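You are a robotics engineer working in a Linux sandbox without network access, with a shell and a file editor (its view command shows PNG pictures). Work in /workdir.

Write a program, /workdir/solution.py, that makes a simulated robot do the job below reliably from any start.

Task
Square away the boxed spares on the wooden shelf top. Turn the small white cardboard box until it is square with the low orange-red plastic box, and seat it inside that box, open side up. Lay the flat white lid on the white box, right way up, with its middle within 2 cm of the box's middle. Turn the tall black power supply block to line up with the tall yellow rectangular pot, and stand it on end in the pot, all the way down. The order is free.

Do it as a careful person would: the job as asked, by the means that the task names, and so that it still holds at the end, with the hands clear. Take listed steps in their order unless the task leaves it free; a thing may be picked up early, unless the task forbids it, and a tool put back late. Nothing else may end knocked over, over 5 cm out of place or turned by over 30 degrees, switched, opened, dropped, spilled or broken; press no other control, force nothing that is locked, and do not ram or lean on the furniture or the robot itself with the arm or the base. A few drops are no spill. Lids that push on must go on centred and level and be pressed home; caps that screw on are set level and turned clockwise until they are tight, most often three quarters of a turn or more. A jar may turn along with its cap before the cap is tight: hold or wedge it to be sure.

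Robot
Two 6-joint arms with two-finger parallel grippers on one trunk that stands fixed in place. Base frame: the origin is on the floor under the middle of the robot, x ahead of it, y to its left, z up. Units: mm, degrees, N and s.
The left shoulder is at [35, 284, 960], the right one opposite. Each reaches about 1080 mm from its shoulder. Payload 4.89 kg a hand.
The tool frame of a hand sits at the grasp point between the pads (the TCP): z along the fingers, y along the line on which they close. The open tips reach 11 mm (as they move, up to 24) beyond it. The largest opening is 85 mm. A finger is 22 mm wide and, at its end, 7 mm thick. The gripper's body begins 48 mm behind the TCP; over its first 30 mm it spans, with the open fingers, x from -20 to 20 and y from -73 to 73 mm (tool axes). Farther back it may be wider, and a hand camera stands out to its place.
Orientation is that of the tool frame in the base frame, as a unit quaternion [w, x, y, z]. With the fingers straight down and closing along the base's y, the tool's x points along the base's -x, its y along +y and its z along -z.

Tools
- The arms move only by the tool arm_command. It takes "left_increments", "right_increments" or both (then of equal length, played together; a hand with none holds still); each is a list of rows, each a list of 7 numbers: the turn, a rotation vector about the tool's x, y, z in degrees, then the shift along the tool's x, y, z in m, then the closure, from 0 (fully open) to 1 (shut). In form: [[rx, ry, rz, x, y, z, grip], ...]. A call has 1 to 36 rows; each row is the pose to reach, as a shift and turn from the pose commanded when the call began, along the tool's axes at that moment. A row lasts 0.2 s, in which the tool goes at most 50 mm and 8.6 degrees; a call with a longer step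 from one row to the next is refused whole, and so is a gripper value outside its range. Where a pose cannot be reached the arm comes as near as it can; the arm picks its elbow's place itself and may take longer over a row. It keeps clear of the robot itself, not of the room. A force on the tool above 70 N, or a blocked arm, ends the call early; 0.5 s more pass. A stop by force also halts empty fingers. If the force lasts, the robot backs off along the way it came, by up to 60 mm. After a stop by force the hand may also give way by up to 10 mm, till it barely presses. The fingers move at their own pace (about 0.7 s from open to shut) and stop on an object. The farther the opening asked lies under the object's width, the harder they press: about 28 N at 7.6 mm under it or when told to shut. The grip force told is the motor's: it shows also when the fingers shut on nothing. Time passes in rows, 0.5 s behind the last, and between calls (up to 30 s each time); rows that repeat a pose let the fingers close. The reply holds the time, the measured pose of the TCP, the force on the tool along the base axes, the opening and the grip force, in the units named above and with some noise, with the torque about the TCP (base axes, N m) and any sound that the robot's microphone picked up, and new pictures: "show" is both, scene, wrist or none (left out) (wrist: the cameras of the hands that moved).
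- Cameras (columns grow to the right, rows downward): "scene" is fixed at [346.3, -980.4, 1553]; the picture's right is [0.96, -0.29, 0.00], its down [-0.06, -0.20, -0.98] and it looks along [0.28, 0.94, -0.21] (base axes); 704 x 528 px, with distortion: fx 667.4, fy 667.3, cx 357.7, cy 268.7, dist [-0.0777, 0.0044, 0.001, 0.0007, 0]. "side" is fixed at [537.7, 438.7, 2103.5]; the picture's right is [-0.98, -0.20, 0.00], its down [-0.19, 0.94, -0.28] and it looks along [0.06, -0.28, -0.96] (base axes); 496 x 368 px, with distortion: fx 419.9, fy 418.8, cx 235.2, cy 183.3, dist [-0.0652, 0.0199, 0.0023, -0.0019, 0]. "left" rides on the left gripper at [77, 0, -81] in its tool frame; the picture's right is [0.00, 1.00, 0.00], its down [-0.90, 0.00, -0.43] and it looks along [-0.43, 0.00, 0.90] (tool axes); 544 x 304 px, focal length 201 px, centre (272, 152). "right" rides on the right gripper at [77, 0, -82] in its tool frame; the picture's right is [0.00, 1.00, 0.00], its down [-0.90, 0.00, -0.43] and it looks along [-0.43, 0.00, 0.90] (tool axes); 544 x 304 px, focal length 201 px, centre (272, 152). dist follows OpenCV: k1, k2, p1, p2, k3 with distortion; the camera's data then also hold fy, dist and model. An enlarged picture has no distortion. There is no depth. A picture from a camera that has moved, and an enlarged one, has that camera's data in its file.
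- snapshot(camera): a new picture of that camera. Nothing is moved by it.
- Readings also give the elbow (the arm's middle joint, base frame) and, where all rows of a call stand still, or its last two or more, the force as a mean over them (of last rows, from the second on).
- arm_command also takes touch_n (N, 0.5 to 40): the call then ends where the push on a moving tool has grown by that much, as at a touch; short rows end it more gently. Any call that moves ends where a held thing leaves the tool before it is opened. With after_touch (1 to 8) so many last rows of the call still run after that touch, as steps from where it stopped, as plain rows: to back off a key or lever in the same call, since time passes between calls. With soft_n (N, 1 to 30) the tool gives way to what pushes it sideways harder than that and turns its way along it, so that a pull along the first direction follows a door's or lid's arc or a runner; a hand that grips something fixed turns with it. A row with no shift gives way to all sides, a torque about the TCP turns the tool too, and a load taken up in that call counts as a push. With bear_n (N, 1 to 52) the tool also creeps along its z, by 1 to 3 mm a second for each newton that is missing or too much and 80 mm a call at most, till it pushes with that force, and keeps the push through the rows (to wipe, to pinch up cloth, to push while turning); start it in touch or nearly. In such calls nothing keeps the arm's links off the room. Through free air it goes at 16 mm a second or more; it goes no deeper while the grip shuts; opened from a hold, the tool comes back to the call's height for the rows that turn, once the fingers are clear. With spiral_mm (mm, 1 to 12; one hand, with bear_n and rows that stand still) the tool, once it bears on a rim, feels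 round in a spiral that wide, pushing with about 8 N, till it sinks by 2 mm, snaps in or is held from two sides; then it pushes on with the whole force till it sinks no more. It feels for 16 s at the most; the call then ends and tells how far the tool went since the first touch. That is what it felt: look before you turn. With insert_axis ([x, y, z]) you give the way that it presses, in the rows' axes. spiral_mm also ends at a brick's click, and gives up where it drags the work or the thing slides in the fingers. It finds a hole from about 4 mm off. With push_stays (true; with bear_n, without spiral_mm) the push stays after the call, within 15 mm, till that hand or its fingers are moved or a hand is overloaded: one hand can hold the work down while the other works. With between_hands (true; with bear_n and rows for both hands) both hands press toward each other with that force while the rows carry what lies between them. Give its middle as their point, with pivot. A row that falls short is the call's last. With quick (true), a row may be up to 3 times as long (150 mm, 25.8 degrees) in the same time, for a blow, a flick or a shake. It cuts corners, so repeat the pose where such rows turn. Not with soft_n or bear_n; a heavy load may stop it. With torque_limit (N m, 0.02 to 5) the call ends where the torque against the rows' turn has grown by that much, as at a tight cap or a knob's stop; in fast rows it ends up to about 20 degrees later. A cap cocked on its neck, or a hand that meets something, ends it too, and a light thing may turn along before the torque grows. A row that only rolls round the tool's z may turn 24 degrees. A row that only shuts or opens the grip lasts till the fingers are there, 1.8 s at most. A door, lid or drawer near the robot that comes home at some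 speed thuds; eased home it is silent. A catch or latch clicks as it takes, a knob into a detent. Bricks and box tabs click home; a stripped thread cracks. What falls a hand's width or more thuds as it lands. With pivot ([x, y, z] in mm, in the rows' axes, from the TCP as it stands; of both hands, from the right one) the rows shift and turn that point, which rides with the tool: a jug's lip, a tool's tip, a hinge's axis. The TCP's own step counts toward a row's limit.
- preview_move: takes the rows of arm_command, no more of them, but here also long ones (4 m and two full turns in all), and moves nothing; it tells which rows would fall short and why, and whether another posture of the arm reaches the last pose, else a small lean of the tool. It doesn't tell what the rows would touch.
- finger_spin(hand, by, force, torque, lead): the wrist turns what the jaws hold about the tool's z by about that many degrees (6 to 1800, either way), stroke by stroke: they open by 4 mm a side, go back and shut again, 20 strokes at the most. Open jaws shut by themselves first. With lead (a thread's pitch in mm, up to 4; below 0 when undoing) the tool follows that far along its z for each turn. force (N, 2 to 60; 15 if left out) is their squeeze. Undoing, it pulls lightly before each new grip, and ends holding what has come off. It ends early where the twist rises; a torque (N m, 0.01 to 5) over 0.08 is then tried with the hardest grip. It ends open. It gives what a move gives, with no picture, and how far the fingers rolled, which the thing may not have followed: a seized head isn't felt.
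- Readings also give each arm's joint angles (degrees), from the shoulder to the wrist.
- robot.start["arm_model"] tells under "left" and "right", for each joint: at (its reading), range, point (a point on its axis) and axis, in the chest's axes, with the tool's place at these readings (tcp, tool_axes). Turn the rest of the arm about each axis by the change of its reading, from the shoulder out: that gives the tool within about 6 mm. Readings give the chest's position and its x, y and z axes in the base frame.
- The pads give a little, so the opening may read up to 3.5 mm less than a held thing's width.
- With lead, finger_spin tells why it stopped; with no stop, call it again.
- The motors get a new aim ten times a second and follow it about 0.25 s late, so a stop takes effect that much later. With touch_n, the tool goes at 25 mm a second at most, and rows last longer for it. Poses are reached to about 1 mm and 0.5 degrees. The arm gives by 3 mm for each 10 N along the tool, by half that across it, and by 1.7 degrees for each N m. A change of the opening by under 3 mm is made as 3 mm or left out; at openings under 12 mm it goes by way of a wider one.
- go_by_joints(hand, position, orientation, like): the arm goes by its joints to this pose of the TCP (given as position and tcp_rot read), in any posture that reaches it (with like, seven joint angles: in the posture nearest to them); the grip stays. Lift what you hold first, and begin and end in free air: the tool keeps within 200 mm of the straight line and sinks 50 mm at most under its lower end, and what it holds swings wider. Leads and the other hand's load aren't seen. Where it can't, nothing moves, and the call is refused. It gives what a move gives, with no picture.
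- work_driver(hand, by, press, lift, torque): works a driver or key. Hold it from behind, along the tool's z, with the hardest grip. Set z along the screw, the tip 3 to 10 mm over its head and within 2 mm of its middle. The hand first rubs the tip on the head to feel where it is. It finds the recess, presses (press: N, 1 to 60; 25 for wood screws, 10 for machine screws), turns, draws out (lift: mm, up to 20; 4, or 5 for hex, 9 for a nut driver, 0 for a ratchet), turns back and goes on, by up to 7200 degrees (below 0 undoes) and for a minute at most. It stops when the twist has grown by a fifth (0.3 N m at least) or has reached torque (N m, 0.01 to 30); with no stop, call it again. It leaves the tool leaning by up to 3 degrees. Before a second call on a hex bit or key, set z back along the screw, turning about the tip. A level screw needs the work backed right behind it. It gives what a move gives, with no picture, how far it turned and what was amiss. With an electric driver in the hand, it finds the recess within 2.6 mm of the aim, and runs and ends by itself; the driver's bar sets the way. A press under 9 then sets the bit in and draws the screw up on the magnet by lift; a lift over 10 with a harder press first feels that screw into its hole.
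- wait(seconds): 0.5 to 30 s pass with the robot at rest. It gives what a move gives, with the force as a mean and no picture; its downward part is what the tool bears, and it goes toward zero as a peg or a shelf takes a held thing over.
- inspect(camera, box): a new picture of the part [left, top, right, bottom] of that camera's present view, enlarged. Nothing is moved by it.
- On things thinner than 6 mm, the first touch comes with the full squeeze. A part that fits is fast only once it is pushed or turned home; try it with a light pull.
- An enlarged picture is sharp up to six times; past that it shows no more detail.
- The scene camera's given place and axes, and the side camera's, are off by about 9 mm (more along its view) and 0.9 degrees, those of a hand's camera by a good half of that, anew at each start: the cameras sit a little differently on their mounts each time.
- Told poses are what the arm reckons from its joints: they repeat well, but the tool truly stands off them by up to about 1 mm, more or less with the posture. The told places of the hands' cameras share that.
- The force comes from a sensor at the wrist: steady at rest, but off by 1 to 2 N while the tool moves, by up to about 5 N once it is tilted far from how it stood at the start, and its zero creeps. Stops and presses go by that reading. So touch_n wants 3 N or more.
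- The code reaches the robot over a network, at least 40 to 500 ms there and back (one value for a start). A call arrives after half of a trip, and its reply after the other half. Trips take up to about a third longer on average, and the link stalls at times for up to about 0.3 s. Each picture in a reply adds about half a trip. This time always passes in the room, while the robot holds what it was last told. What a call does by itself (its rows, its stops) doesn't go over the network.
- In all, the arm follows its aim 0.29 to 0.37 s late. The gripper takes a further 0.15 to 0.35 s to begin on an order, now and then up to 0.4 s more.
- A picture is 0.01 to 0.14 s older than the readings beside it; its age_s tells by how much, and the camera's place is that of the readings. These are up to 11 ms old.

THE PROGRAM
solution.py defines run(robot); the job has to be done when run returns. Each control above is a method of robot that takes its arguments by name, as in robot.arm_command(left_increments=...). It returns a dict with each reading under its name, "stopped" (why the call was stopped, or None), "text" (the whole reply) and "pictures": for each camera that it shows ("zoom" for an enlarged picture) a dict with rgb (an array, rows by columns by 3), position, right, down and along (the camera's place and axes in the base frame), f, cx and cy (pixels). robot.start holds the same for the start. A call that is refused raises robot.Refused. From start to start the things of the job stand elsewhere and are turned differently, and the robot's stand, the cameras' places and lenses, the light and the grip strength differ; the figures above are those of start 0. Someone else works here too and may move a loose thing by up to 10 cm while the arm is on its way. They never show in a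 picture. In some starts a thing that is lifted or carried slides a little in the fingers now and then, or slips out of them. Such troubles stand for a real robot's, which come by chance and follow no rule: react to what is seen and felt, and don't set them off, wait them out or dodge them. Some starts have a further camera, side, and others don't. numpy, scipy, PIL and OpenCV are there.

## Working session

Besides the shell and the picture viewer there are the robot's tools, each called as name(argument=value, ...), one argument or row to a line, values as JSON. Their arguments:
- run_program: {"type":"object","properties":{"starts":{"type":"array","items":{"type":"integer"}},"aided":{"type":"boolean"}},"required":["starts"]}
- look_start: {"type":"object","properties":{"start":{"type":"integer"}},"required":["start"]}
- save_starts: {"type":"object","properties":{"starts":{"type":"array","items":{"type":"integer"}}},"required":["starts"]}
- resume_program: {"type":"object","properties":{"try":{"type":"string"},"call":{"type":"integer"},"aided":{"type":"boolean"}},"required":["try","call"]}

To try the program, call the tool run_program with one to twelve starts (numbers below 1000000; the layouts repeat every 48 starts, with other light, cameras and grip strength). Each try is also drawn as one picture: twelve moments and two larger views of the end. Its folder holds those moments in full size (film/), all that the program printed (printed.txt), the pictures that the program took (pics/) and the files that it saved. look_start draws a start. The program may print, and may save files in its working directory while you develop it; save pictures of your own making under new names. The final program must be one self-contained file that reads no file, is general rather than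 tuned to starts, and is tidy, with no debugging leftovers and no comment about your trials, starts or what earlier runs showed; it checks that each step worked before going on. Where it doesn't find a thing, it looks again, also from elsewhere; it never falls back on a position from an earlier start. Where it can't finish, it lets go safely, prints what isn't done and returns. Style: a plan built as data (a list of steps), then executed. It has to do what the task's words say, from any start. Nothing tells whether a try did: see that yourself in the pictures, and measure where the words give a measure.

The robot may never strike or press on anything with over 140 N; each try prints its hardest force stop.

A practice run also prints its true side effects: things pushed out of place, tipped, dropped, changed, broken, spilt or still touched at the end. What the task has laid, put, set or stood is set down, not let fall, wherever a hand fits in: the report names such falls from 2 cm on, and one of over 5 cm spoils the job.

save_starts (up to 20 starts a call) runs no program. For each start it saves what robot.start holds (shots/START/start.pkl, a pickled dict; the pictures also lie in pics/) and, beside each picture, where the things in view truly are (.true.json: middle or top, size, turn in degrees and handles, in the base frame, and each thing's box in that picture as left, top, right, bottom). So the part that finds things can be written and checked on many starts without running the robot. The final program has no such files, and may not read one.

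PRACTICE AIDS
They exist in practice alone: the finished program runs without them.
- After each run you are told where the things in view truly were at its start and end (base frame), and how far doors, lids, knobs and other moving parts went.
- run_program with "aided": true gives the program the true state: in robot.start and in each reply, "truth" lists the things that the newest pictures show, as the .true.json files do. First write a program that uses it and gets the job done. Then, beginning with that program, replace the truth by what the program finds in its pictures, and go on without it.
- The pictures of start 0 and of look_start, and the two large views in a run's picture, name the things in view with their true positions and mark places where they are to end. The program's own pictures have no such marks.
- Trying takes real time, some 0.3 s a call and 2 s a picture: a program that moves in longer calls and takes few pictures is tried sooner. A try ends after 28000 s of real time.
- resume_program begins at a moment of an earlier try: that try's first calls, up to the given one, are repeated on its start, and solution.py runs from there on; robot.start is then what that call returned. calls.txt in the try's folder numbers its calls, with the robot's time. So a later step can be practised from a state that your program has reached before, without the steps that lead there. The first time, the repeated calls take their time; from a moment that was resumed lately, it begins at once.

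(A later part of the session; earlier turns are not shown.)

```bash
cd /workdir && sed -n 520,1000p dev/lib.py
```

```text
    the arm's base and the target, and the camera's roll. The view is to pass the spheres in screens.
    """
    grid = np.array(list(itertools.product(wish[0] * np.array([0.85, 1, 1.2, 1.5]), range(10, 71, 10),
                                           range(-80, 81, 20), range(-120, 121, 30))))
    distance, lean, bearing, roll = grid.T
    heading = bearing + np.degrees(np.arctan2(*(target - arm.base)[1::-1]))
    sight = turn(np.outer(heading, UP)) @ turn(np.outer(180 - lean, (0, 1, 0))) @ turn(np.outer(roll + 90, UP))
    cameras = np.tile(np.eye(4), (len(grid), 1, 1))
    cameras[:, :3, :3] = sight @ turn((-AIM_ABOVE_AXIS, 0, 0))
    cameras[:, :3, 3] = target - distance[:, None] * sight[:, :, 2]
    joints = arm.joints(cameras @ inverse(HAND_CAMERA))
    cost = (((grid - wish) / (wish[0] / 5, 12, 25, 45)) ** 2).sum(axis=1) + np.abs(joints - present).max(axis=1) / 150
    sight_lines = target - np.linspace(100, distance, 9).T[..., None] * sight[:, None, :, 2]
    sight_lines = np.dstack([sight_lines, np.zeros(sight_lines.shape[:2])])
    cost += 8 * soft(np.minimum(sphere_gaps(sight_lines, screens), room.thing_gaps(sight_lines).min(axis=1)), 35, 0)
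    order = np.argsort(cost)[:np.isfinite(cost).sum()]
    for batch in np.array_split(order, 1 + len(order) // 60):
        free = batch[free_gaps(room, arm, joints[batch], others) > 30] if len(batch) else batch
        if len(free):
            return joints[free[0]]
    return None


# ---------------------------------------------------------------- pictures

CAMERAS = ("left", "right", "scene", "side")
WOOD = np.array([190.0, 135.0, 80.0])


def wood_colour(rgb):
    """The usual colour of the wood in a picture, or None where it shows too little of it."""
    red, green, blue = rgb[::3, ::3].reshape(-1, 3).T + 3
    hue = (green - 0.62 * blue) / red
    wooden = (red > 90) & (blue > 0.3 * red) & (blue < 0.6 * red) & (hue > 0.4) & (hue < 0.52)
    return np.median([red[wooden], green[wooden], blue[wooden]], axis=1) if wooden.mean() > 0.08 else None


def colour_match(rgb, colour):
    """How well each pixel matches a colour of the job, from 0 to 1."""
    red, green, blue = np.moveaxis(rgb + 3, -1, 0)
    hue, paleness = (green - 0.62 * blue) / red, blue / red
    if colour == "red":
        return soft(hue, 0.39, 0.34) * soft(paleness, 0.6, 0.5) * soft(red, 28, 42)
    if colour == "yellow":
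        return soft(paleness, 0.32, 0.24) * soft(hue, 0.37, 0.42) * soft(red, 35, 55)
    if colour == "white":
        return soft(paleness, 0.5, 0.6) * soft(red, 55, 80) * soft(hue, 0.27, 0.33) * soft(hue, 0.53, 0.48)
    dark = np.maximum(soft(red, 70, 48), soft(red, 165, 110) * soft(paleness, 0.55, 0.65))
    return dark * soft(hue, 0.6, 0.52) * soft(paleness, 0.12, 0.22)


def camera_pose(picture):
    axes = np.c_[picture["right"], picture["down"], picture["along"]]
    return pose(picture["position"], Rotation.from_matrix(axes).as_matrix())


class Lens:
    """Where a camera stands and what it can see, with the robot's spheres as they stand at that moment."""

    def __init__(self, camera, picture, spheres, told=None):
        self.camera = camera
        self.told = self.frame = camera_pose(picture) if told is None else told
        self.focal = np.array([picture["f"], picture.get("fy", picture["f"])])
        self.centre = np.array([picture["cx"], picture["cy"]]) - 0.5
        self.distortion = picture.get("dist", np.zeros(5))
        self.shape = np.array(picture["rgb"].shape[1::-1])
        self.uncovered = self._uncovered(spheres)

    def correct(self, error):
        """Apply the camera's mounting error: a shift and a turn in its own axes."""
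        self.frame = self.told @ pose(error[:3], turn(error[3:]))

    def pixels(self, local):
        """Pixels of points given in the camera's axes; NaN behind or far beside it."""
        depth = np.where(local[..., 2] > 15, local[..., 2], np.nan)
        x, y = local[..., 0] / depth, local[..., 1] / depth
        if np.any(self.distortion):
            k1, k2, p1, p2, k3 = self.distortion
            square = np.where(x * x + y * y < 1.5, x * x + y * y, np.nan)
            radial = 1 + square * (k1 + square * (k2 + square * k3))
            x, y = (x * radial + 2 * p1 * x * y + p2 * (square + 2 * x * x),
                    y * radial + 2 * p2 * x * y + p1 * (square + 2 * y * y))
        return np.stack([x, y], axis=-1) * self.focal + self.centre

    def project(self, points):
        return self.pixels((points - self.frame[:3, 3]) @ self.frame[:3, :3])

    def inside(self, pixels, border=0):
        return ((pixels >= border) & (pixels <= self.shape - 1 - border)).all(axis=-1)

    def sample(self, image, pixels):
        """The image at pixels (rows, columns, 2); zero outside it."""
        return cv2.remap(image, np.nan_to_num(pixels, nan=-99).astype(np.float32), None, cv2.INTER_LINEAR)

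    def _uncovered(self, spheres):
        """1 where no part of the robot lies in the picture."""
        rows, columns = np.mgrid[0:self.shape[1]:4, 0:self.shape[0]:4]
        rays = np.dstack([(np.dstack([columns, rows]) + 1.5 - self.centre) / self.focal, np.ones(rows.shape)])
        rays /= np.linalg.norm(rays, axis=-1, keepdims=True)
        centres = (spheres[:, :3] - self.told[:3, 3]) @ self.told[:3, :3]
        distances, radii = np.linalg.norm(centres, axis=1), spheres[:, 3] + 2
        keep = distances > radii + 25
        cosines = np.sqrt(1 - (radii[keep] / distances[keep]) ** 2)
        free = (rays @ (centres[keep] / distances[keep, None]).T < cosines).all(axis=-1)
        return cv2.resize(free.astype(np.float32), None, fx=4, fy=4)[:self.shape[1], :self.shape[0]]


class View(Lens):
    """A picture, with its colours balanced on the wood, and the lens that took it."""

    def __init__(self, camera, picture, spheres, last_wood=WOOD):
        super().__init__(camera, picture, spheres)
        self.rgb = cv2.GaussianBlur(picture["rgb"].astype(np.float32), (0, 0), 0.7)
        wood = wood_colour(self.rgb)
        self.wood = last_wood if wood is None else wood
        self.rgb *= WOOD / self.wood


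# ---------------------------------------------------------------- fitting outlines

RESTING = np.diag([20, 20, 0.15, 0.1, 0.1, 15]) ** 2
STEADY = np.diag([2, 2, 0.15, 0.1, 0.1, 1.5]) ** 2
KNOWN = np.diag([0.8, 0.8, 0.15, 0.1, 0.1, 0.4]) ** 2
LOOSE = np.diag([12, 12, 10, 10, 10, 10]) ** 2
NEAR_REACHES = (8, 5, 3.5, 2.5, 2.5)
FAR_REACHES = (14, 9, 6, 4, 2.5, 2.5)
FOOT_HEIGHT = 10
VIEW_JITTER = (0.5, 0.5, 0.5, 0.05, 0.05, 0.05)
CONTRASTS = {"red": np.array([0.9, -2, 1.24]), "yellow": np.array([0, 0.59, -1]), "white": np.array([-0.42, 0, 1])}


def pinched(tool, frame):
    """The freedom of a thing at frame that can slide and swing between the pads."""
    effect = block_diag(tool[:3, :3], tool[:3, :3])
    effect[:3, 3:] = np.radians(np.cross(tool[:3, :3].T, frame[:3, 3] - tool[:3, 3])).T
    return effect @ np.diag([6, 0.6, 6, 0.4, 5, 0.4]) ** 2 @ effect.T


@functools.cache
def outline_corners(kind):
    """The corner points of a thing's convex hull, in its own frame."""
    angles = np.radians([0, 30, 60, 90])
    arc = np.c_[np.cos(angles), np.sin(angles)] if kind.corner else np.ones((1, 2))
    return np.array([(*(signs * (np.array(kind.size[:2]) / 2 - 0.3 - kind.corner + (kind.corner - inset) * along)),
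                      height)
                     for height, inset in kind.levels for signs in np.array([(1, 1), (1, -1), (-1, 1), (-1, -1)])
                     for along in arc])


def behind_box(eye, points, frame, size, margin=0.0):
    """Which points a box that stands on frame hides from the eye."""
    half = np.asarray(size) / 2
    start = (eye - frame[:3, 3]) @ frame[:3, :3] - UP * half
    rays = (points - eye) @ frame[:3, :3] + 1e-9
    a, b = (-half - margin - start) / rays, (half + margin - start) / rays
    near, far = np.minimum(a, b).max(axis=-1), np.maximum(a, b).min(axis=-1)
    return (near < far) & (near < 1) & (far > 0)


def outline(view, name, things, lid_upturned=False):
    """Points on the visible outline of a thing in a view: in its own frame, as pixels, and their outward normals."""
    corners = outline_corners(UPTURNED_LID if name == "lid" and lid_upturned else KINDS[name])
    pixels = view.project(place(things[name], corners))
    ahead = np.isfinite(pixels[:, 0])
    points, normals = [np.zeros((0, 3))], [np.zeros((0, 2))]
    if ahead.all():
        hull = cv2.convexHull(pixels.astype(np.float32), returnPoints=False)[:, 0]
        for a, b in zip(hull, np.roll(hull, 1)):
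            along = pixels[b] - pixels[a]
            count = int(min(np.linalg.norm(corners[b] - corners[a]) / 5, np.linalg.norm(along) / 2))
            if count >= 2:
                normal = np.array([along[1], -along[0]]) / np.linalg.norm(along)
                points.append(np.linspace(corners[a], corners[b], count + 2)[1:-1])
                normals.append(np.tile(normal * np.sign(normal @ (pixels[a] - pixels.mean(axis=0))), (count, 1)))
    points, normals = np.vstack(points), np.vstack(normals)
    world = place(things[name], points)
    pixels = view.project(world)
    seen = view.inside(pixels, 4)
    if seen.any():
        seen &= view.sample(view.uncovered, pixels[None])[0] > 0.9
    for other, frame in things.items():
        if other != name:
            seen &= ~behind_box(view.frame[:3, 3], world, frame, KINDS[other].size, 3 if other == "lid" else 0.8)
    return points[seen], pixels[seen], normals[seen]


def find_edges(view, colour, pixels, normals, reach):
    """Where the colour ends along each normal, in pixels from the given point, and how plainly (0 to 1)."""
    span = int(np.ceil(reach.max())) + 8
    offsets = np.arange(-span, span + 1)
    lines = pixels[:, None] + offsets[:, None] * normals[:, None]
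    sideways = normals[:, None, ::-1] * (1, -1)
    rgb = np.mean([view.sample(view.rgb, lines + step * sideways) for step in (-1.5, 0, 1.5)], axis=0)
    share = colour_match(rgb, colour) * view.inside(lines)
    slopes = np.gradient(rgb, axis=1)
    change = -slopes @ CONTRASTS[colour] if colour in CONTRASTS else 0.25 * np.linalg.norm(slopes, axis=-1)
    within = np.max([np.roll(share, shift, axis=1) for shift in (1, 2, 3, 4, 6)], axis=0)
    beyond = np.mean([np.roll(share, -shift, axis=1) for shift in (2, 3, 4)], axis=0)
    if colour == "black":  # Seen at a slant, the glossy faces are only a darker mirror of the room.
        brightness = rgb.sum(axis=-1) + 10
        within = np.maximum(within, 0.6 * soft(np.roll(brightness, 3, axis=1) / np.roll(brightness, -3, axis=1), 0.96, 0.8))
    peak = (change >= np.roll(change, 1, axis=1)) & (change > np.roll(change, -1, axis=1))
    plainness = peak * view.inside(lines, 2) * within * (1 - 0.7 * beyond) * change / (abs(change) + 2.5) * (change > 0.6)
    nearness = (np.abs(offsets) <= reach[:, None] + 0.5) / (1 + 0.5 * (offsets / reach[:, None]) ** 2)
    rows, best = np.arange(len(pixels)), np.clip((plainness * nearness).argmax(axis=1), 1, 2 * span - 1)
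    before, at, after = (change[rows, best + step] for step in (-1, 0, 1))
    finer = np.clip((before - after) / np.minimum(2 * (before - 2 * at + after), -1e-9), -0.5, 0.5)
    return offsets[best] + finer, plainness[rows, best] * (nearness[rows, best] > 0)


@dataclass
class Calibration:
    """The cameras' mounting errors (six numbers each) and, last, the shelf top's offset from its nominal height."""
    values: np.ndarray = field(default_factory=lambda: np.zeros(25))
    spread: np.ndarray = field(default_factory=lambda: np.diag(
        np.r_[[3.5] * 3, [0.4] * 3, [3.5] * 3, [0.4] * 3, [9] * 3, [0.8] * 3, [9] * 3, [0.8] * 3, 2.0] ** 2))

    @staticmethod
    def slot(camera):
        return 6 * CAMERAS.index(camera) + np.arange(6)

    def apply(self, views):
        for view in views:
            view.correct(self.values[self.slot(view.camera)])


@dataclass
class Fit:
    things: dict
    calibration: Calibration
    support: dict
    in_view: dict
    doubt: dict


def support_of(tally):
    """The share of outline points on an edge, from each camera's (hits, points); one camera may be blocked."""
    hits, points = tally.sum(axis=0)
    return max(hits / (points + 10), ((hits - tally[:, 0]) / (points - tally[:, 1] + 25)).max() - 0.05)


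def fit_outlines(views, things, freedoms, calibration, reaches=FAR_REACHES, lid_upturned=False):
    """Adjust the things named in freedoms, and the calibration, till the outlines lie on the pictures' edges.

    freedoms gives, for each such thing, the covariance of its pose (shifts, then turns, along the base axes).
    reaches tells how far edges are looked for in each round. The result holds, for each thing, the share of its
    outline that lies on an edge (support), the number of outline points in view and the doubt left about its place.
    """
    names = list(freedoms)
    thing_slots = {name: 25 + 6 * index + np.arange(6) for index, name in enumerate(names)}
    view_slots = 25 + 6 * len(names) + np.arange((6 + len(names)) * len(views)).reshape(-1, 6 + len(names))
    sigmas = np.tile([*VIEW_JITTER] + [0.5] * len(names), len(views))
    prior = block_diag(*map(np.linalg.inv, (calibration.spread, *freedoms.values())), np.diag(sigmas ** -2.0))
    state = np.zeros(len(prior))

    def posed():
        for view, slots in zip(views, view_slots):
            slot = calibration.slot(view.camera)
            view.correct(calibration.values[slot] + state[slot] + state[slots[:6]] * (view.camera in HANDS))
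        return {**things, **{name: pose(things[name][:3, 3] + state[slots[:3]] + UP * state[24],
                                        turn(state[slots[3:]]) @ things[name][:3, :3])
                             for name, slots in thing_slots.items()}}

    for reach in reaches:
        now, edges = posed(), []
        for (view, slots), name in itertools.product(zip(views, view_slots), names):
            points, pixels, normals = outline(view, name, now, lid_upturned)
            if len(points):
                scale = view.focal[0] / ((place(now[name], points) - view.frame[:3, 3]) @ view.frame[:3, 2])
                offsets, plainness = find_edges(view, KINDS[name].colour, pixels, normals, np.maximum(reach * scale, 2))
                own = slots[[*range(6), 6 + names.index(name)]]
                edges.append((view, own, name, points, pixels + offsets[:, None] * normals, normals, scale, plainness))
        for _ in range(3):
            now, matrix, vector = posed(), prior.copy(), -prior @ state
            tallies = {name: np.zeros((len(CAMERAS), 2)) for name in names}
            for view, slots, name, points, found, normals, scale, plainness in edges:
                world = place(now[name], points)
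                local = (world - view.frame[:3, 3]) @ view.frame[:3, :3]
                misses = np.nan_to_num(dot(found - view.pixels(local), normals) - state[slots[6]], nan=99)
                slope = np.c_[normals, -dot(normals, local[:, :2]) / local[:, 2]] * scale[:, None]
                pull = slope @ view.frame[:3, :3].T
                by_camera = -np.c_[slope, np.radians(np.cross(local, slope))]
                jacobian = np.c_[by_camera, by_camera * (view.camera in HANDS), np.ones(len(points)),
                                 pull, np.radians(np.cross(world - now[name][:3, 3], pull)), pull[:, 2]]
                noise = np.hypot(0.4, 0.4 * scale) * np.where(points[:, 2] < FOOT_HEIGHT, 2.5, 1)
                tolerance = np.hypot(1.2 * noise, 0.25 * reach * scale)
                weights = plainness / (1 + (misses / tolerance) ** 2) ** 2 / (2 * noise) ** 2
                index = np.r_[calibration.slot(view.camera), slots, thing_slots[name], 24]
                matrix[np.ix_(index, index)] += jacobian.T @ (weights[:, None] * jacobian)
                vector[index] += jacobian.T @ (weights * misses)
                hits = soft(plainness, 0.05, 0.3) * (np.abs(misses) < np.hypot(1.0, 1.5 * scale))
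                tallies[name][CAMERAS.index(view.camera)] += hits.sum(), len(hits)
            state += np.linalg.solve(matrix, vector)
    spread, now = np.linalg.inv(matrix), posed()
    drift = np.diag(np.r_[np.tile([0.1, 0.1, 0.1, 0.015, 0.015, 0.015], 4), 0.05] ** 2)
    calibration.apply(views)
    return Fit(now, Calibration(calibration.values + state[:25], spread[:25, :25] + drift),
               {name: support_of(tallies[name]) for name in names}, {name: tallies[name][:, 1].sum() for name in names},
               {name: np.sqrt(np.diag(spread)[slots[:3]].sum()) for name, slots in thing_slots.items()})


# ---------------------------------------------------------------- searching

SEARCH_STEP = 5.0


def likely_poses(views, name, others, plane, radius, count=4, sunk=0):
    """The (score, pose) pairs that best explain the thing's colour in all views, with the thing standing on a plane.

    The search goes round the plane's origin. With sunk, the thing reaches that far below the plane, out of sight.
    """
    size = np.subtract(KINDS[name].size, UP * sunk)
    steps = np.arange(-radius, radius + 1, SEARCH_STEP)
    ground = np.dstack([*np.meshgrid(steps, steps, indexing="ij"), np.zeros((len(steps),) * 2)])
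    layers = []
    for share in (0.2, 0.55, 0.9) if size[2] > 20 else (1,):
        points = place(plane, ground + UP * share * size[2])
        total, weight = np.zeros(ground.shape[:2]), np.full(ground.shape[:2], 0.4)
        for view in views:
            pixels = view.project(points)
            seen = view.sample(view.uncovered, pixels)
            for other, frame in others.items():
                seen = seen * ~behind_box(view.frame[:3, 3], points, frame, KINDS[other].size)
            total += seen * colour_match(view.sample(view.rgb, pixels), KINDS[name].colour)
            weight += seen
        layers.append((total / weight) ** 2)
    solid = np.mean(layers, axis=0).astype(np.float32)
    x, y = np.mgrid[-22:23, -22:23] * SEARCH_STEP
    yaws, scores = np.arange(0, 180, 7.5), []
    for yaw in np.radians(yaws):
        excess = np.maximum(abs(x * np.cos(yaw) + y * np.sin(yaw)) - size[0] / 2,
                            abs(y * np.cos(yaw) - x * np.sin(yaw)) - size[1] / 2)
        inner = soft(excess, 2.5, -2.5)
        ring = (1 - inner) * soft(excess, 24, 18)
        scores.append(cv2.filter2D(solid, -1, inner / inner.sum() - ring / ring.sum(), borderType=cv2.BORDER_CONSTANT))
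    scores, found = np.array(scores), []
    for _ in range(count):
        turned, row, column = np.unravel_index(scores.argmax(), scores.shape)
        if scores[turned, row, column] < 0.08:
            break
        found.append((scores[turned, row, column], plane @ upright(*ground[row, column, :2], -sunk, yaws[turned])))
        near = np.linalg.norm(ground - ground[row, column], axis=-1) < 40
        scores[(abs(wrap(yaws - yaws[turned], 180)) < 40)[:, None, None] & near] = 0
    return found


def rim_planes(name, frame):
    """The planes in which a flat thing may lie that rests on this thing's rim: level, or leaning over an edge."""
    half = np.array(KINDS[name].size) * (0.5, 0.5, 1)
    yield frame @ pose(UP * half)
    for side, lean in itertools.product(range(4), (-20, 15, 30, 45, 60, 75)):
        yield frame @ pose(rotation=turn(UP * 90 * side)) @ pose((half[side % 2], 0, half[2]), turn((0, lean, 0)))


def lid_face(views, things, grid):
    """For each view that faces the lid's upper side: its brightness on a grid (rows of x, y), and where that is seen."""
    frame = things["lid"]
    points = place(frame, np.dstack([grid, np.full(grid.shape[:2], KINDS["lid"].size[2])]))
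    for view in views:
        pixels, sight = view.project(points), view.frame[:3, 3] - frame[:3, 3]
        seen = view.sample(view.uncovered, pixels) > 0.9
        for other in things.keys() - {"lid", "box"}:
            seen &= ~behind_box(view.frame[:3, 3], points, things[other], KINDS[other].size)
        if sight @ frame[:3, 2] > 0.33 * np.linalg.norm(sight):
            yield view.sample(view.rgb, pixels)[..., 2], seen


def evenness(views, things):
    """How evenly bright the lid's top looks, from 0 to 1; this tells it from the opening of its box."""
    grid = np.dstack(np.meshgrid(np.linspace(-44, 44, 9), (-21, -7, 7, 21)))
    ratios = [np.divide(*np.percentile(brightness[seen] + 10, (15, 85)))
              for brightness, seen in lid_face(views, things, grid) if seen.sum() > 20]
    return np.median(ratios or [1.0])


def shows_plug(views, things):
    """Whether the lid's upper face is the smaller one, that of its plug; None where the views do not tell."""
    length, width, _ = KINDS["lid"].size
    steps = np.arange(-10, 5, 0.4)
    scans = [np.c_[x + 0 * steps, side * (width / 2 + steps)] for x in np.linspace(-42, 42, 12) for side in (-1, 1)]
    scans += [np.c_[side * (length / 2 + steps), y + 0 * steps] for y in np.linspace(-18, 18, 6) for side in (-1, 1)]
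    insets = []
    for brightness, seen in lid_face(views, things, np.array(scans)):
        slopes = np.abs(np.gradient(np.log(brightness + 30), axis=1))
        edges = (slopes > 0.02) & (slopes >= ndimage.maximum_filter1d(slopes, 3, axis=1))
        usable = (seen.all(axis=1) & edges.any(axis=1)).reshape(-1, 2).all(axis=1)
        insets.extend(-steps[edges.argmax(axis=1)].reshape(-1, 2).mean(axis=1)[usable])
    return bool(np.percentile(insets, 25) > PLUG_INSET / 2 + 0.2) if len(insets) >= 10 else None
def clutter_heights(views, things, top):
    """A grid of the heights of what stands on the shelf besides the (name, pose) things, from edges the views agree on."""
    shape = np.array(GRID_SHAPE) * 2
    ground = np.dstack([*((np.indices(shape) - 0.5) * CELL / 2 + GRID_ORIGIN[:, None, None]), np.full(shape, top)])
    from_things = np.min([box_distance(ground + UP, frame, KINDS[name].size) for name, frame in things], axis=0)
    window = ndimage.find_objects((from_things < 380).astype(int))[0]
    ground, from_things = ground[window], from_things[window]
    images = [np.log(view.rgb + 25) for view in views]
    levels = np.arange(0, 430, 7.0)
    agreement = np.array([edge_agreement(views, images, ground + UP * level) for level in levels], np.float32)
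    solid = (agreement > 0.27) & (agreement >= ndimage.maximum_filter(agreement, (9, 3, 3)) - 0.04)
    solid &= (from_things > 12) & (levels > 25)[:, None, None]
    level, row, column = np.nonzero(solid)
    points = ground[row, column] + np.outer(levels[level], UP)
    solid[level, row, column] = np.min([box_distance(points, frame, KINDS[name].size)
                                        for name, frame in things], axis=0) > 22
    labels, _ = ndimage.label(ndimage.maximum_filter(solid, 3))
    solid &= (np.bincount(labels[solid], minlength=labels.max() + 1) >= 14)[labels]
    heights = np.zeros(shape)
    heights[window] = (solid * (levels[:, None, None] + 4)).max(axis=0)
    return heights.reshape(GRID_SHAPE[0], 2, GRID_SHAPE[1], 2).max(axis=(1, 3))


def edge_agreement(views, images, points):
    """How well the views' patterns correlate on a level grid of points."""
    patterns, count = [], 0
    for view, image in zip(views, images):
        pixels = view.project(points)
        patch = view.sample(image, pixels)
        patch = patch - cv2.blur(patch, (5, 5))
        seen = cv2.erode(view.sample(view.uncovered, pixels), np.ones((7, 7))) > 0.9
        patterns.append(patch * (seen / np.sqrt(cv2.blur(dot(patch, patch), (5, 5)) + 0.003))[..., None])
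        count = count + seen
    total = np.sum(patterns, axis=0)
    shared = cv2.blur(dot(total, total) - sum(dot(pattern, pattern) for pattern in patterns), (5, 5))
    return shared / (count * (count - 1) + 4) * (count >= 4)


# ---------------------------------------------------------------- planning a move

PLUG_DEPTH = 8
LIFT = 22
LEAST_GAP = 4
RIM_CLEARANCES = (28, 14)
ENTRY_LEANS = (0, 6, 12)
TIP_CLEARANCE = 2.2
KNUCKLE_POINTS = np.array([(x, 0, z) for x in (-9, 0, 9) for z in (-26, -36, -46)])
DIRECT_ENOUGH = 14
REGRASP_COST = 3
SWIVEL_TURN = 30
SLOPES = (50, 56, 62, 68)
ROLL_HEIGHT = 130
STEEP = 50
CLUTTER_ALLOWANCES = (0, 8, 16, 24)


@dataclass
class Grasp:
    """The tool's pose in a thing's frame. toward is the level direction from the thing to the hand."""
    tool: np.ndarray
    toward: np.ndarray
    cost: float


@dataclass
class Move:
    """One handling of a thing, with the tool's poses along each stretch. With no target, the thing ends on the shelf."""
    style: str
    name: str
    target: str | None
    hand: str
    opening: float
    grasp: Grasp
    goal: np.ndarray
    approach: np.ndarray
    carry: np.ndarray
    descent: np.ndarray | None
    retreat: np.ndarray
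    cost: float


def open_width(name):
    return KINDS[name].size[1] + 15


def grip_spots(name, tilt):
    """Groups of TCP places (back from the thing's middle, height, cost) for fingers that lean by tilt."""
    tip = tip_reach(KINDS[name].size[1])
    sine, cosine = np.sin(np.radians(tilt)), np.cos(np.radians(tilt))
    lowest = tip * cosine + 11 * sine
    if name == "lid":
        return [[((tip * sine - 11 * cosine) * min(1, tilt / 20) + back, TIP_CLEARANCE + lowest, tilt / 20 + back / 10)
                 for back in backs] for backs in ((0, 10, 20), (30, 36), (44,))]
```

```bash
cd /workdir && sed -n 1000,1480p dev/lib.py
```

```text
                 for back in backs] for backs in ((0, 10, 20), (30, 36), (44,))]
    if name == "box":
        return [[(back, 57 + lowest, tilt / 40 + back / 15) for back in backs] for backs in ((0, 5, 10), (15, 22, 30))]
    return [[(back, level, 15 * max(0, back - 3 * sine) / (level - 97) + max(0, level - lowest - 145) / 12)
             for back in range(0, 31, 2) for level in levels]
            for levels in (range(152, 161, 4), range(164, 170, 2), range(171, 184, 2))]


@functools.cache
def grasps(name):
    """The ways to pinch a thing across its width between the pads, with the fingers leaning along its length."""
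    size, found = KINDS[name].size, []
    body = hand_spheres(size[1])[1]
    for tilt, heading in itertools.product(range(-85, 86, 5), (0, 180)):
        toward = turn(UP * heading) @ (-1.0 if tilt >= 0 else 1.0, 0, 0)
        for spots in grip_spots(name, abs(tilt)):
            for back, level, cost in sorted(spots, key=lambda spot: spot[2]):
                tool = tool_pose(back * toward + UP * level, heading, tilt)
                spheres = carried(tool[None], body)[0]
                if box_distance(place(tool, KNUCKLE_POINTS), np.eye(4), size).min() > 0 \
                        and (spheres[:, 2] - spheres[:, 3]).min() > 6:
                    camera_below = max(0, -tilt - 25) / 40
                    found.append(Grasp(tool, toward, cost + camera_below))
                    break
    return found


def hold_depth(name, in_hand):
    """How far a thing could sink between the pads before they lose it, from the tool's pose in its frame."""
    _, width, height = KINDS[name].size
    return height - place(in_hand, [(x, 0, tip_reach(width)) for x in (-11, 11)])[:, 2].min()


def possible_sag(name, in_hand):
    """How far each point of a held thing's skin could sink if it slid or swung in the fingers."""
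    levers = np.abs(skin(name)[:, 0] - in_hand[0, 3])
    return np.maximum(min(25, hold_depth(name, in_hand)), levers * (0.8 if name == "lid" else 0.3))


def seat(room, target):
    """The pose that a thing has when it rests in or on the target."""
    depth = KINDS[target].floor or KINDS[target].size[2] - PLUG_DEPTH
    return room.things[target] @ pose(UP * depth)


def holders(room, name, frame):
    """The things in or on which a thing at frame rests."""
    return [other for other, holder in room.things.items()
            if other != name and box_distance(frame[:3, 3] * (1, 1, 0) + UP * holder[2, 3], holder, KINDS[other].size) < 8
            and holder[2, 3] < frame[2, 3] + 2]


def clear_height(room, name, frame, clearance):
    """How far a thing at frame has to rise to be clear of what it rests in or on."""
    rims = [room.things[other][2, 3] + KINDS[other].size[2] + clearance for other in holders(room, name, frame)]
    return max([frame[2, 3] + LIFT, *rims]) - frame[2, 3]


def stretch_gap(room, arm, others, name, tools, opening, grasp=None, beside=()):
    """The least gap along the tool poses, or -inf where the arm cannot follow them.

    With a grasp the thing rides along; the things named in beside may touch it and come near the finger tips.
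    """
    joints = arm.joints(tools)
    if not np.isfinite(joints).all() or np.abs(np.diff(joints, axis=0)).max(initial=0) > 25:
        return -np.inf
    fingers, body = (carried(tools, spheres) for spheres in hand_spheres(opening))
    if room.thing_gaps(fingers, [name]).min() < -2.5 or room.top_gaps(fingers).min() < 0:
        return -np.inf
    gaps = [room.arm_gaps(arm, joints, [name] * (grasp is not None)).min(), room.gaps(body, [name]).min() + 4,
            room.thing_gaps(fingers, [name, *beside]).min() + 3, room.clutter_gaps(fingers).min(),
            sphere_gaps(np.concatenate([arm.link_spheres(joints), body], axis=1), others).min() - 15]
    if grasp is not None:
        load = carried(tools @ inverse(grasp.tool), skin(name))
        gaps += [room.thing_gaps(load, [name, *beside]).min() + 3, room.clutter_gaps(load).min() + 4]
    return min(gaps)


def gap_cost(gap):
    return np.inf if gap < LEAST_GAP else (max(0, 28 - gap) / 9) ** 2


def posture_cost(arm, tools):
    """Grows as a posture nears the arm's full stretch, a joint's end or a straight wrist."""
    play = arm.play(arm.joints(tools))
    return np.nan_to_num(((np.maximum(0, 18 - play) / 11) ** 2).sum(axis=1), nan=np.inf, posinf=np.inf)


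def way_in(room, arm, others, name, tool, opening):
    """The best straight way for open fingers from free air to tool, round the thing name; with its cost."""
    best = np.inf, None
    spheres = np.vstack(hand_spheres(FULL_OPENING))
    beside = holders(room, name, room.things[name])
    for raised in (0, 0.6, 3):
        direction = (raised * UP - tool[:3, 2]) / np.linalg.norm(raised * UP - tool[:3, 2])
        starts = np.array([shifted(tool, direction * distance) for distance in range(50, 141, 10)])
        clear = np.minimum(room.gaps(carried(starts, spheres)).min(axis=1), 22)
        tools = line(starts[clear.argmax()], tool)
        cost = posture_cost(arm, tools[:1])[0] / 2 + raised / 10 + gap_cost(clear.max() + 6)
        if cost < best[0]:
            cost += gap_cost(stretch_gap(room, arm, others, name, tools, opening, beside=beside))
            best = min(best, (cost, tools), key=lambda option: option[0])
    return best


def way_down(room, arm, others, name, grasp, goal):
    """The best way for a held thing from free air down to goal; with its cost.

    A thing that goes deep into another may enter leaning toward the hand, and straightens as it sinks.
    """
    best, beside = (np.inf, None), holders(room, name, goal)
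    for clearance, lean in itertools.product(RIM_CLEARANCES, ENTRY_LEANS if "pot" in beside else (0,)):
        height = clear_height(room, name, goal, clearance) + KINDS[name].size[0] / 2 * np.sin(np.radians(lean))
        hover = goal @ pose(UP * height, turn(lean * np.cross(UP, grasp.toward)))
        cost = posture_cost(arm, np.array([hover, goal]) @ grasp.tool).sum() + lean / 4 + (RIM_CLEARANCES[0] - clearance) / 9
        if cost < best[0]:
            tools = line(hover, goal, step=12) @ grasp.tool
            cost += gap_cost(stretch_gap(room, arm, others, name, tools, KINDS[name].size[1], grasp, beside))
            best = min(best, (cost, tools), key=lambda option: option[0])
    return best


def carry_routes(start, end, count=150):
    """Routes for a held thing, as lists of its poses: straight, staying low at first, and round about."""
    low, high = sorted((start[2, 3], end[2, 3]))
    swing = wrap(yaw_of(end) - yaw_of(start))

    def via(share, level, turned, offset=(0, 0)):
        return upright(*(start + share * (end - start))[:2, 3] + offset, level, yaw_of(start) + turned)

    yield [start, end]
    for share, extra in itertools.product((0, 0.15, 0.3, 0.45, 0.6), (0, 12, 24)):
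        for turned in (share + 0.25, 1):
            yield [start, via(share, start[2, 3], share * swing), via(share + 0.1, high + extra, turned * swing), end]
    random = np.random.default_rng(0)
    for index, spread in enumerate(np.linspace(0, 1, count)):
        change = swing - 360 * np.sign(swing) * (index % 4 == 3 and abs(swing) > 90)
        yield [start, *(via(share, max(low, high + random.uniform(-120, 130) * spread ** 0.5),
                            change * np.clip(share + random.normal(0, 0.5 * spread), 0, 1), random.normal(0, 110 * spread, 2))
                        for share in sorted(random.uniform(0, 1, 2) ** 2)), end]


def route_cost(room, stops):
    """Grows with a route's length, with how far a thing could fall along it and as it strays off the shelf."""
    cost = max(0, -room.shelf_margins(np.array(stops)[:, :3, 3]).min()) / 15
    for a, b in zip(stops, stops[1:]):
        distance, angle = apart(a, b)
        height = (a + b)[2, 3] / 2 - room.top - LIFT
        cost += max(distance, 1.5 * angle) / 200 + height * np.linalg.norm((b - a)[:2, 3]) / 15000
    return cost


def way_across(room, arm, others, name, grasp, first, last):
    """The best way for a held thing between the tool poses first and last; with its cost."""
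    routes = carry_routes(first @ inverse(grasp.tool), last @ inverse(grasp.tool))
    own_gap = stretch_gap(room, arm, others, name, first[None], KINDS[name].size[1], grasp)
    best = np.inf, None
    for cost, stops in sorted(((route_cost(room, stops), stops) for stops in routes), key=lambda route: route[0]):
        if cost >= best[0]:
            break
        tools = np.vstack([line(a, b, step=15)[1:] for a, b in zip(stops, stops[1:])]) @ grasp.tool
        cost += posture_cost(arm, tools).max() / 2
        if cost < best[0]:
            gap = stretch_gap(room, arm, others, name, tools, KINDS[name].size[1], grasp)
            cost += gap_cost(max(gap, LEAST_GAP) if gap > own_gap - 0.5 > -10 else gap)
            best = min(best, (cost, tools), key=lambda option: option[0])
    return best


def plan_delivery(room, arm, others, name, grasp, first, goal):
    """The cost and the stretches (carry, descent, retreat) that take a held thing from the tool pose first to goal."""
    cost, descent = way_down(room, arm, others, name, grasp, goal)
    if descent is not None:
        extra, retreat = way_in(room.with_thing(name, goal), arm, others, name, descent[-1], open_width(name))
        if retreat is not None:
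            more, carry = way_across(room, arm, others, name, grasp, first, descent[0])
            if carry is not None:
                return cost + extra / 2 + more / 2, (carry, descent, retreat[::-1])
    return np.inf, None


def lifted(room, name, frame):
    return shifted(frame, UP * clear_height(room, name, frame, RIM_CLEARANCES[-1]))


def reach_costs(room, arm, name, frame):
    """For each grasp, how hard the arm finds it to hold the thing at frame and just above it."""
    tools = np.array([grasp.tool for grasp in grasps(name)])
    raised = lifted(room, name, frame)
    return (posture_cost(arm, frame @ tools) + posture_cost(arm, shifted(frame, (raised - frame)[:3, 3] * 0.8) @ tools)) / 2


def both_ends(goal):
    return goal, goal @ pose(rotation=turn(UP * 180))


def pinch_costs(room, name):
    """The cost of each grasp on the thing as it lies; the tips must pinch nothing else, and failed grasps cost more."""
    width = KINDS[name].size[1]
    tools = room.things[name] @ np.array([grasp.tool for grasp in grasps(name)])
    tips = carried(tools, np.array([(x, y, tip_reach(width), 0) for x in (-11, 11) for y in (3 - width / 2, width / 2 - 3)]))
    clear = np.minimum(room.thing_gaps(tips, [name]), room.top_gaps(tips)).min(axis=1) > 1
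    failures = [sum(max(apart(tool, failed)) < 14 for failed in room.shunned) for tool in tools]
    return np.where(clear, [grasp.cost for grasp in grasps(name)], np.inf) + 4 * np.array(failures)


def plan_picks(room, arms, name):
    """For each hand, the cost of taking the thing from where it is by each grasp, and the approach to it."""
    start, picks = room.things[name], {}
    for hand, arm in arms.items():
        costs = 1.5 * reach_costs(room, arm, name, start) + pinch_costs(room, name)
        ways = [way_in(room, arm, parked_rest(arms[other_hand(hand)]), name, start @ grasp.tool, open_width(name))
                if cost < np.inf else (np.inf, None) for cost, grasp in zip(costs, grasps(name))]
        picks[hand] = costs + [way[0] for way in ways], [way[1] for way in ways]
    return picks


def plan_move(room, arms, name, picks, goal, target, limit=np.inf, patience=20):
    """The cheapest Move that takes the thing to goal (either end first), or None if none costs under limit."""
    start = room.things[name]
    options = [(cost + 2 * reach + apart(start, end)[1] / 200, cost, hand, end, grasp, approach)
               for hand, end in itertools.product(HANDS, both_ends(goal))
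               for cost, approach, reach, grasp in zip(*picks[hand], reach_costs(room, arms[hand], name, end), grasps(name))]
    best, raised = None, lifted(room, name, start)
    for bound, pick_cost, hand, end, grasp, approach in sorted(options, key=lambda option: option[0]):
        if bound >= limit or patience == 0:
            break
        arm, others = arms[hand], parked_rest(arms[other_hand(hand)])
        if pick_cost + way_down(room, arm, others, name, grasp, end)[0] + 1 < limit:
            patience -= 1
            cost, stretches = plan_delivery(room, arm, others, name, grasp, raised @ grasp.tool, end)
            if pick_cost + cost < limit:
                limit = pick_cost + cost
                best = Move("lift", name, target, hand, open_width(name), grasp, end, approach, *stretches, limit)
    return best


def turns_over(grasp):
    """Whether a grasp holds the lid by its end, with fingers that lean enough to turn it over."""
    return abs(grasp.tool[0, 3]) > 40 and tilt_of(grasp.tool) < 142


def plan_turn_over(room, arms, name, picks, limit=np.inf):
    """The cheapest Move that takes the lid by one end, rolls the wrist and stands it aslant, to tip over when let go."""
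    start, best, size = room.things[name], None, KINDS[name].size
    if tilt_of(start) > 3 or holders(room, name, start):
        return None
    goal = upright(*start[:2, 3], room.top, yaw_of(start))
    for hand, arm in arms.items():
        others = parked_rest(arms[other_hand(hand)])
        for (cost, approach, grasp), slope, roll in itertools.product(zip(*picks[hand], grasps(name)), SLOPES, (-90, 90)):
            cost += slope / 20
            if cost < limit and turns_over(grasp):
                far_end = pose(-grasp.toward * size[0] / 2)
                aslant = goal @ far_end @ pose(-2 * UP, turn(slope * np.cross(grasp.toward, UP))) @ inverse(far_end)
                first, last = start @ grasp.tool, aslant @ pose(UP * size[2], turn((180, 0, 0))) @ grasp.tool
                before, after = (pose((*tool[:2, 3], room.top + ROLL_HEIGHT), tool[:3, :3]) for tool in (first, last))
                halfway = pose((before + after)[:3, 3] / 2, before[:3, :3] @ turn(UP * roll))
                carry = np.vstack([line(shifted(first, UP * LIFT), before), line(before, halfway), line(halfway, after)])
                descent = line(after, last)
                tools = np.vstack([carry, descent])
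                cost += posture_cost(arm, tools).max() + gap_cost(stretch_gap(room, arm, others, name, tools, size[1], grasp))
                if cost < limit:
                    extra, retreat = way_in(room.with_thing(name, goal), arm, others, name, last, open_width(name))
                    if cost + extra / 2 < limit:
                        limit = cost + extra / 2
                        best = Move("turn over", name, None, hand, open_width(name), grasp, goal, approach, carry, descent,
                                    retreat[::-1], limit)
    return best


@functools.cache
def parked_rest(idle_arm):
    """Spheres round the rest of the robot while the other arm is parked."""
    return np.vstack([whole_arm(idle_arm, parking(idle_arm))[0], MAST])


def rest_spots(room, name, near):
    """Free upright poses on the shelf for a thing, the nearest to the pose near first."""
    steps = np.arange(-8, 9) * 40
    changes = sorted(itertools.product(steps, steps, range(-80, 81, 20)), key=np.linalg.norm)
    spots = np.array([upright(near[0, 3] + x, near[1, 3] + y, room.top, yaw_of(near) + yaw) for x, y, yaw in changes])
    spots = spots[room.shelf_margins(carried(spots, skin(name))).min(axis=1) > -10]
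    return spots[room.standing_room(name, spots) > 14] if len(spots) else spots


def plan_transfer(room, arms, name, target):
    """The Move that gets the thing to the target, or right way up; where that is hard, one to set it down elsewhere."""
    start, goal = room.things[name], seat(room, target)

    def finish(room, picks, limit, patience):
        if room.upturned(name):
            return plan_turn_over(room, arms, name, picks, limit)
        return plan_move(room, arms, name, picks, goal, target, limit, patience)

    picks = plan_picks(room, arms, name)
    best = finish(room, picks, np.inf, 20)
    limit = best.cost if best else np.inf
    if limit < DIRECT_ENOUGH:
        return best
    pick_costs = np.array([picks[hand][0] for hand in HANDS])
    grasp_costs = [grasp.cost for grasp in grasps(name)]

    def reaches(frame):
        return np.array([[reach_costs(room, arms[hand], name, end) for hand in HANDS] for end in both_ends(frame)])

    at_goal, spots = reaches(goal).min(axis=0) + grasp_costs, []
    if room.upturned(name):
        at_goal = np.where([turns_over(grasp) for grasp in grasps(name)], grasp_costs, np.inf)
    for spot in rest_spots(room, name, start)[:300]:
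        at_spot = reaches(spot)
        crowding = gap_cost(room.standing_room(name, [spot])[0] / 2)
        spots.append(((pick_costs + at_spot).min() + (at_spot + at_goal).min() + apart(start, spot)[0] / 100 + crowding, spot))
    for rank, (bound, spot) in enumerate(sorted(spots, key=lambda option: option[0])[:20]):
        if bound == np.inf or limit < DIRECT_ENOUGH + rank:
            break
        first = plan_move(room, arms, name, picks, spot, None, 2 * (limit - REGRASP_COST), patience=4)
        if first:
            then = room.with_thing(name, first.goal)
            second = finish(then, plan_picks(then, arms, name), limit - REGRASP_COST - first.cost / 2, 4)
            if second:
                best, limit = first, REGRASP_COST + first.cost / 2 + second.cost
    return best


def plan_slide(room, arms, style, name, opening, options):
    """The cheapest Move that slides the thing over the shelf, out of the (cost, grasp, goal) options; or None."""
    start, best, limit = room.things[name], None, np.inf
    fingers = np.vstack(hand_spheres(opening))
    for (hand, arm), (cost, grasp, goal) in itertools.product(arms.items(), options):
        tools = line(start, goal, step=10) @ grasp.tool
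        cost += posture_cost(arm, tools).max()
        if cost < limit:
            others = parked_rest(arms[other_hand(hand)])
            extra, approach = way_in(room, arm, others, name, tools[0], opening)
            more, retreat = way_in(room.with_thing(name, goal), arm, others, name, tools[-1], opening)
            cost += extra + more + gap_cost(stretch_gap(room, arm, others, name, tools, opening))
            if cost < limit:
                spheres = carried(approach, fingers)
                if (box_distance(spheres[..., :3], start, KINDS[name].size) - spheres[..., 3]).min() > 0:
                    best, limit = Move(style, name, None, hand, opening, grasp, goal, approach, tools, None, retreat[::-1], cost), cost
    return best


def plan_swivel(room, arms, name):
    """A Move that takes the thing askew and turns it where it stands, toward a grasp that an arm can reach."""
    start, options = room.things[name], []
    if name == "lid" or tilt_of(start) > 2 or holders(room, name, start):
        return None
    for skew in (-25, -18, -10, 10, 18, 25):
        goal = start @ pose(rotation=turn(UP * np.sign(skew) * SWIVEL_TURN))
        if room.standing_room(name, line(start, goal)).min() > 5:
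            options += [(abs(skew) / 5, replace(grasp, tool=pose(grasp.tool[:3, 3], turn(UP * skew) @ grasp.tool[:3, :3])), goal)
                        for grasp in grasps(name)]
    return plan_slide(room, arms, "swivel", name, FULL_OPENING, options)


def plan_drag(room, arms, name):
    """A Move that draws the lid out from beside other things under the shut finger tips; a steep lid by its top edge."""
    start, size = room.things[name], KINDS[name].size
    if name != "lid" or place(start, skin(name)[:, :3])[:, 2].min() > room.top + 8:
        return None
    spots = np.array(list(itertools.product((-30, 0, 30), (-12, 0, 12), size[2:])), float)
    headroom = 6 + tilt_of(start) / 4
    if tilt_of(start) > STEEP:
        uphill = np.abs(start[2, :2]).argmax()
        spots[:, uphill], spots[:, 2], headroom = np.copysign(size[uphill] / 2, start[2, uphill]), size[2] / 2, 12
    goals = []
    for distance, bearing in itertools.product((30, 50, 75), range(0, 360, 20)):
        way = line(start, shifted(start, turn(UP * bearing) @ (distance, 0, 0)), step=8)
        gaps = room.standing_room(name, way)
        if gaps.min() > gaps[0] - 1.5 and gaps[-1] > gaps[0] + 15:
            goals.append((distance / 2 - min(gaps[-1], 50) - 2 * min(0, room.shelf_margins(way[-1, :3, 3]) - 10), way[-1]))
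    options = []
    for spot, heading, tilt in itertools.product(np.unique(spots, axis=0), range(0, 360, 30), (0, 20)):
        tips = place(start, spot) + UP * (headroom + tilt / 5)
        grasp = Grasp(inverse(start) @ tool_pose(tips, heading, tilt) @ pose((0, 0, -tip_reach(0))), UP, 0)
        cost = np.hypot(*spot[:2]) / 15 + tilt / 20 + (tips[2] - room.top) / 10
        options += [(cost + rank, grasp, goal) for rank, (_, goal) in enumerate(sorted(goals, key=lambda option: option[0])[:2])]
    return plan_slide(room, arms, "drag", name, 0, sorted(options, key=lambda option: option[0]))


def plan_next_move(room, arms, name, target, may_slide):
    """The next Move toward putting the thing in or on the target, as far from the clutter as can be; or None."""
    above_flange = shifted(room.things[name], UP * FLANGE * room.upturned(name))
    for planner in (functools.partial(plan_transfer, target=target), *(plan_swivel, plan_drag) * may_slide):
        for room.clutter_allowance in CLUTTER_ALLOWANCES:
            move = planner(room.with_thing(name, above_flange), arms, name)
            if move:
                return move
    room.clutter_allowance = 0
    return None
# ---------------------------------------------------------------- looking

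SURVEY_WISHES = ((500, 40, 50, -20), (470, 30, 10, -70), (450, 35, -30, -80))
CLOSER_WISHES = ((340, 35, 30, -30), (340, 20, -20, -60), (320, 50, 0, 0), (420, 30, 60, -30))
WATCH_WISH = (370, 55, 30, -20)
SWEEP_BEARINGS = (0, -45, 45)
SURE_SUPPORT = 0.58
SURE_DOUBT = 2.5
LEAST_IN_VIEW = 40
LEAST_EVENNESS = 0.7
RIM_AS_LID = KINDS["box"].size[2] - KINDS["lid"].size[2]
CLOSE_UP_MARGIN = 22
CONTAINERS = {"block": "pot", "box": "tray"}
NESTING = {"block": ("pot",), "pot": ("block",), "box": ("tray",), "tray": ("box",), "lid": ("tray", "box")}


def mirrored(wish, hand):
    """A viewpoint wish, given for the left hand, as it holds for either hand."""
    return np.array(wish) * ((1, 1, 1, 1) if hand == "left" else (1, 1, -1, -1))


def middle(name, frame):
    return place(frame, UP * KINDS[name].size[2] / 2)


def through_wall(points, container, frame):
    """Whether points lie, below a container's rim, both within it and outside it."""
    size, local = KINDS[container].size, place(inverse(frame), points)
    beyond = (np.abs(local[local[:, 2] < size[2] - 5, :2]) - np.array(size[:2]) / 2).max(axis=1)
    return (beyond < -6).any() and (beyond > 6).any()


class Eyes:
    """Takes pictures and keeps the room's things up to date."""

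    def __init__(self, body):
        self.body, self.room = body, body.room
        self.first_pictures = body.robot.start["pictures"]
        self.cameras = [camera for camera in CAMERAS if camera in self.first_pictures]
        self.mounts = {hand: inverse(body.tool(hand)) @ camera_pose(self.first_pictures[hand]) for hand in HANDS}
        self.woods = dict.fromkeys(CAMERAS, WOOD)
        self.calibration = Calibration()

    def robot_spheres(self):
        return np.vstack([self.body.spheres(hand) for hand in HANDS])

    def view(self, camera, picture):
        view = View(camera, picture, self.robot_spheres(), self.woods[camera])
        self.woods[camera] = view.wood
        self.calibration.apply([view])
        return view

    def snapshot(self, camera):
        return self.view(camera, self.body.robot.snapshot(camera=camera)["pictures"][camera])

    def close_ups(self, names, things, cameras=None):
        """From each camera that sees the things, enlarged pictures of them: one for all that lie close together."""
        views = []
        for camera in cameras or self.cameras:
            told = self.body.tool(camera) @ self.mounts[camera] if camera in HANDS else None
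            lens = Lens(camera, self.first_pictures[camera], self.robot_spheres(), told)
            self.calibration.apply([lens])
            boxes = []
            for name in names:
                if len(outline(lens, name, things)[0]) >= 10:
                    pixels = lens.project(place(things[name], outline_corners(KINDS[name])))
                    margin = CLOSE_UP_MARGIN * lens.focal / np.linalg.norm(middle(name, things[name]) - lens.frame[:3, 3])
                    boxes = joined(boxes, np.clip([pixels.min(0) - margin, pixels.max(0) + margin], 0, lens.shape), lens.shape)
            for box in boxes:
                if (np.ptp(box, axis=0) / lens.shape).max() > 0.85:
                    views.append(self.snapshot(camera))
                else:
                    reply = self.body.robot.inspect(camera=camera, box=box.round().astype(int).ravel().tolist())
                    views.append(self.view(camera, reply["pictures"]["zoom"]))
        return views

    def aim(self, hand, point, wish, others=None, screens=MAST):
        """Take an empty hand to where its camera looks at the point; False where it cannot get there."""
        body = self.body
        rest = body.rest_of_robot(hand)
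        posture = viewpoint(self.room, body.arms[hand], point, rest if others is None else np.vstack([rest, others]),
                            mirrored(wish, hand), body.joints(hand), screens)
        if posture is None:
            return False
        try:
            body.travel(hand, posture)
        except Trouble as trouble:
            print(trouble)
            return False
```

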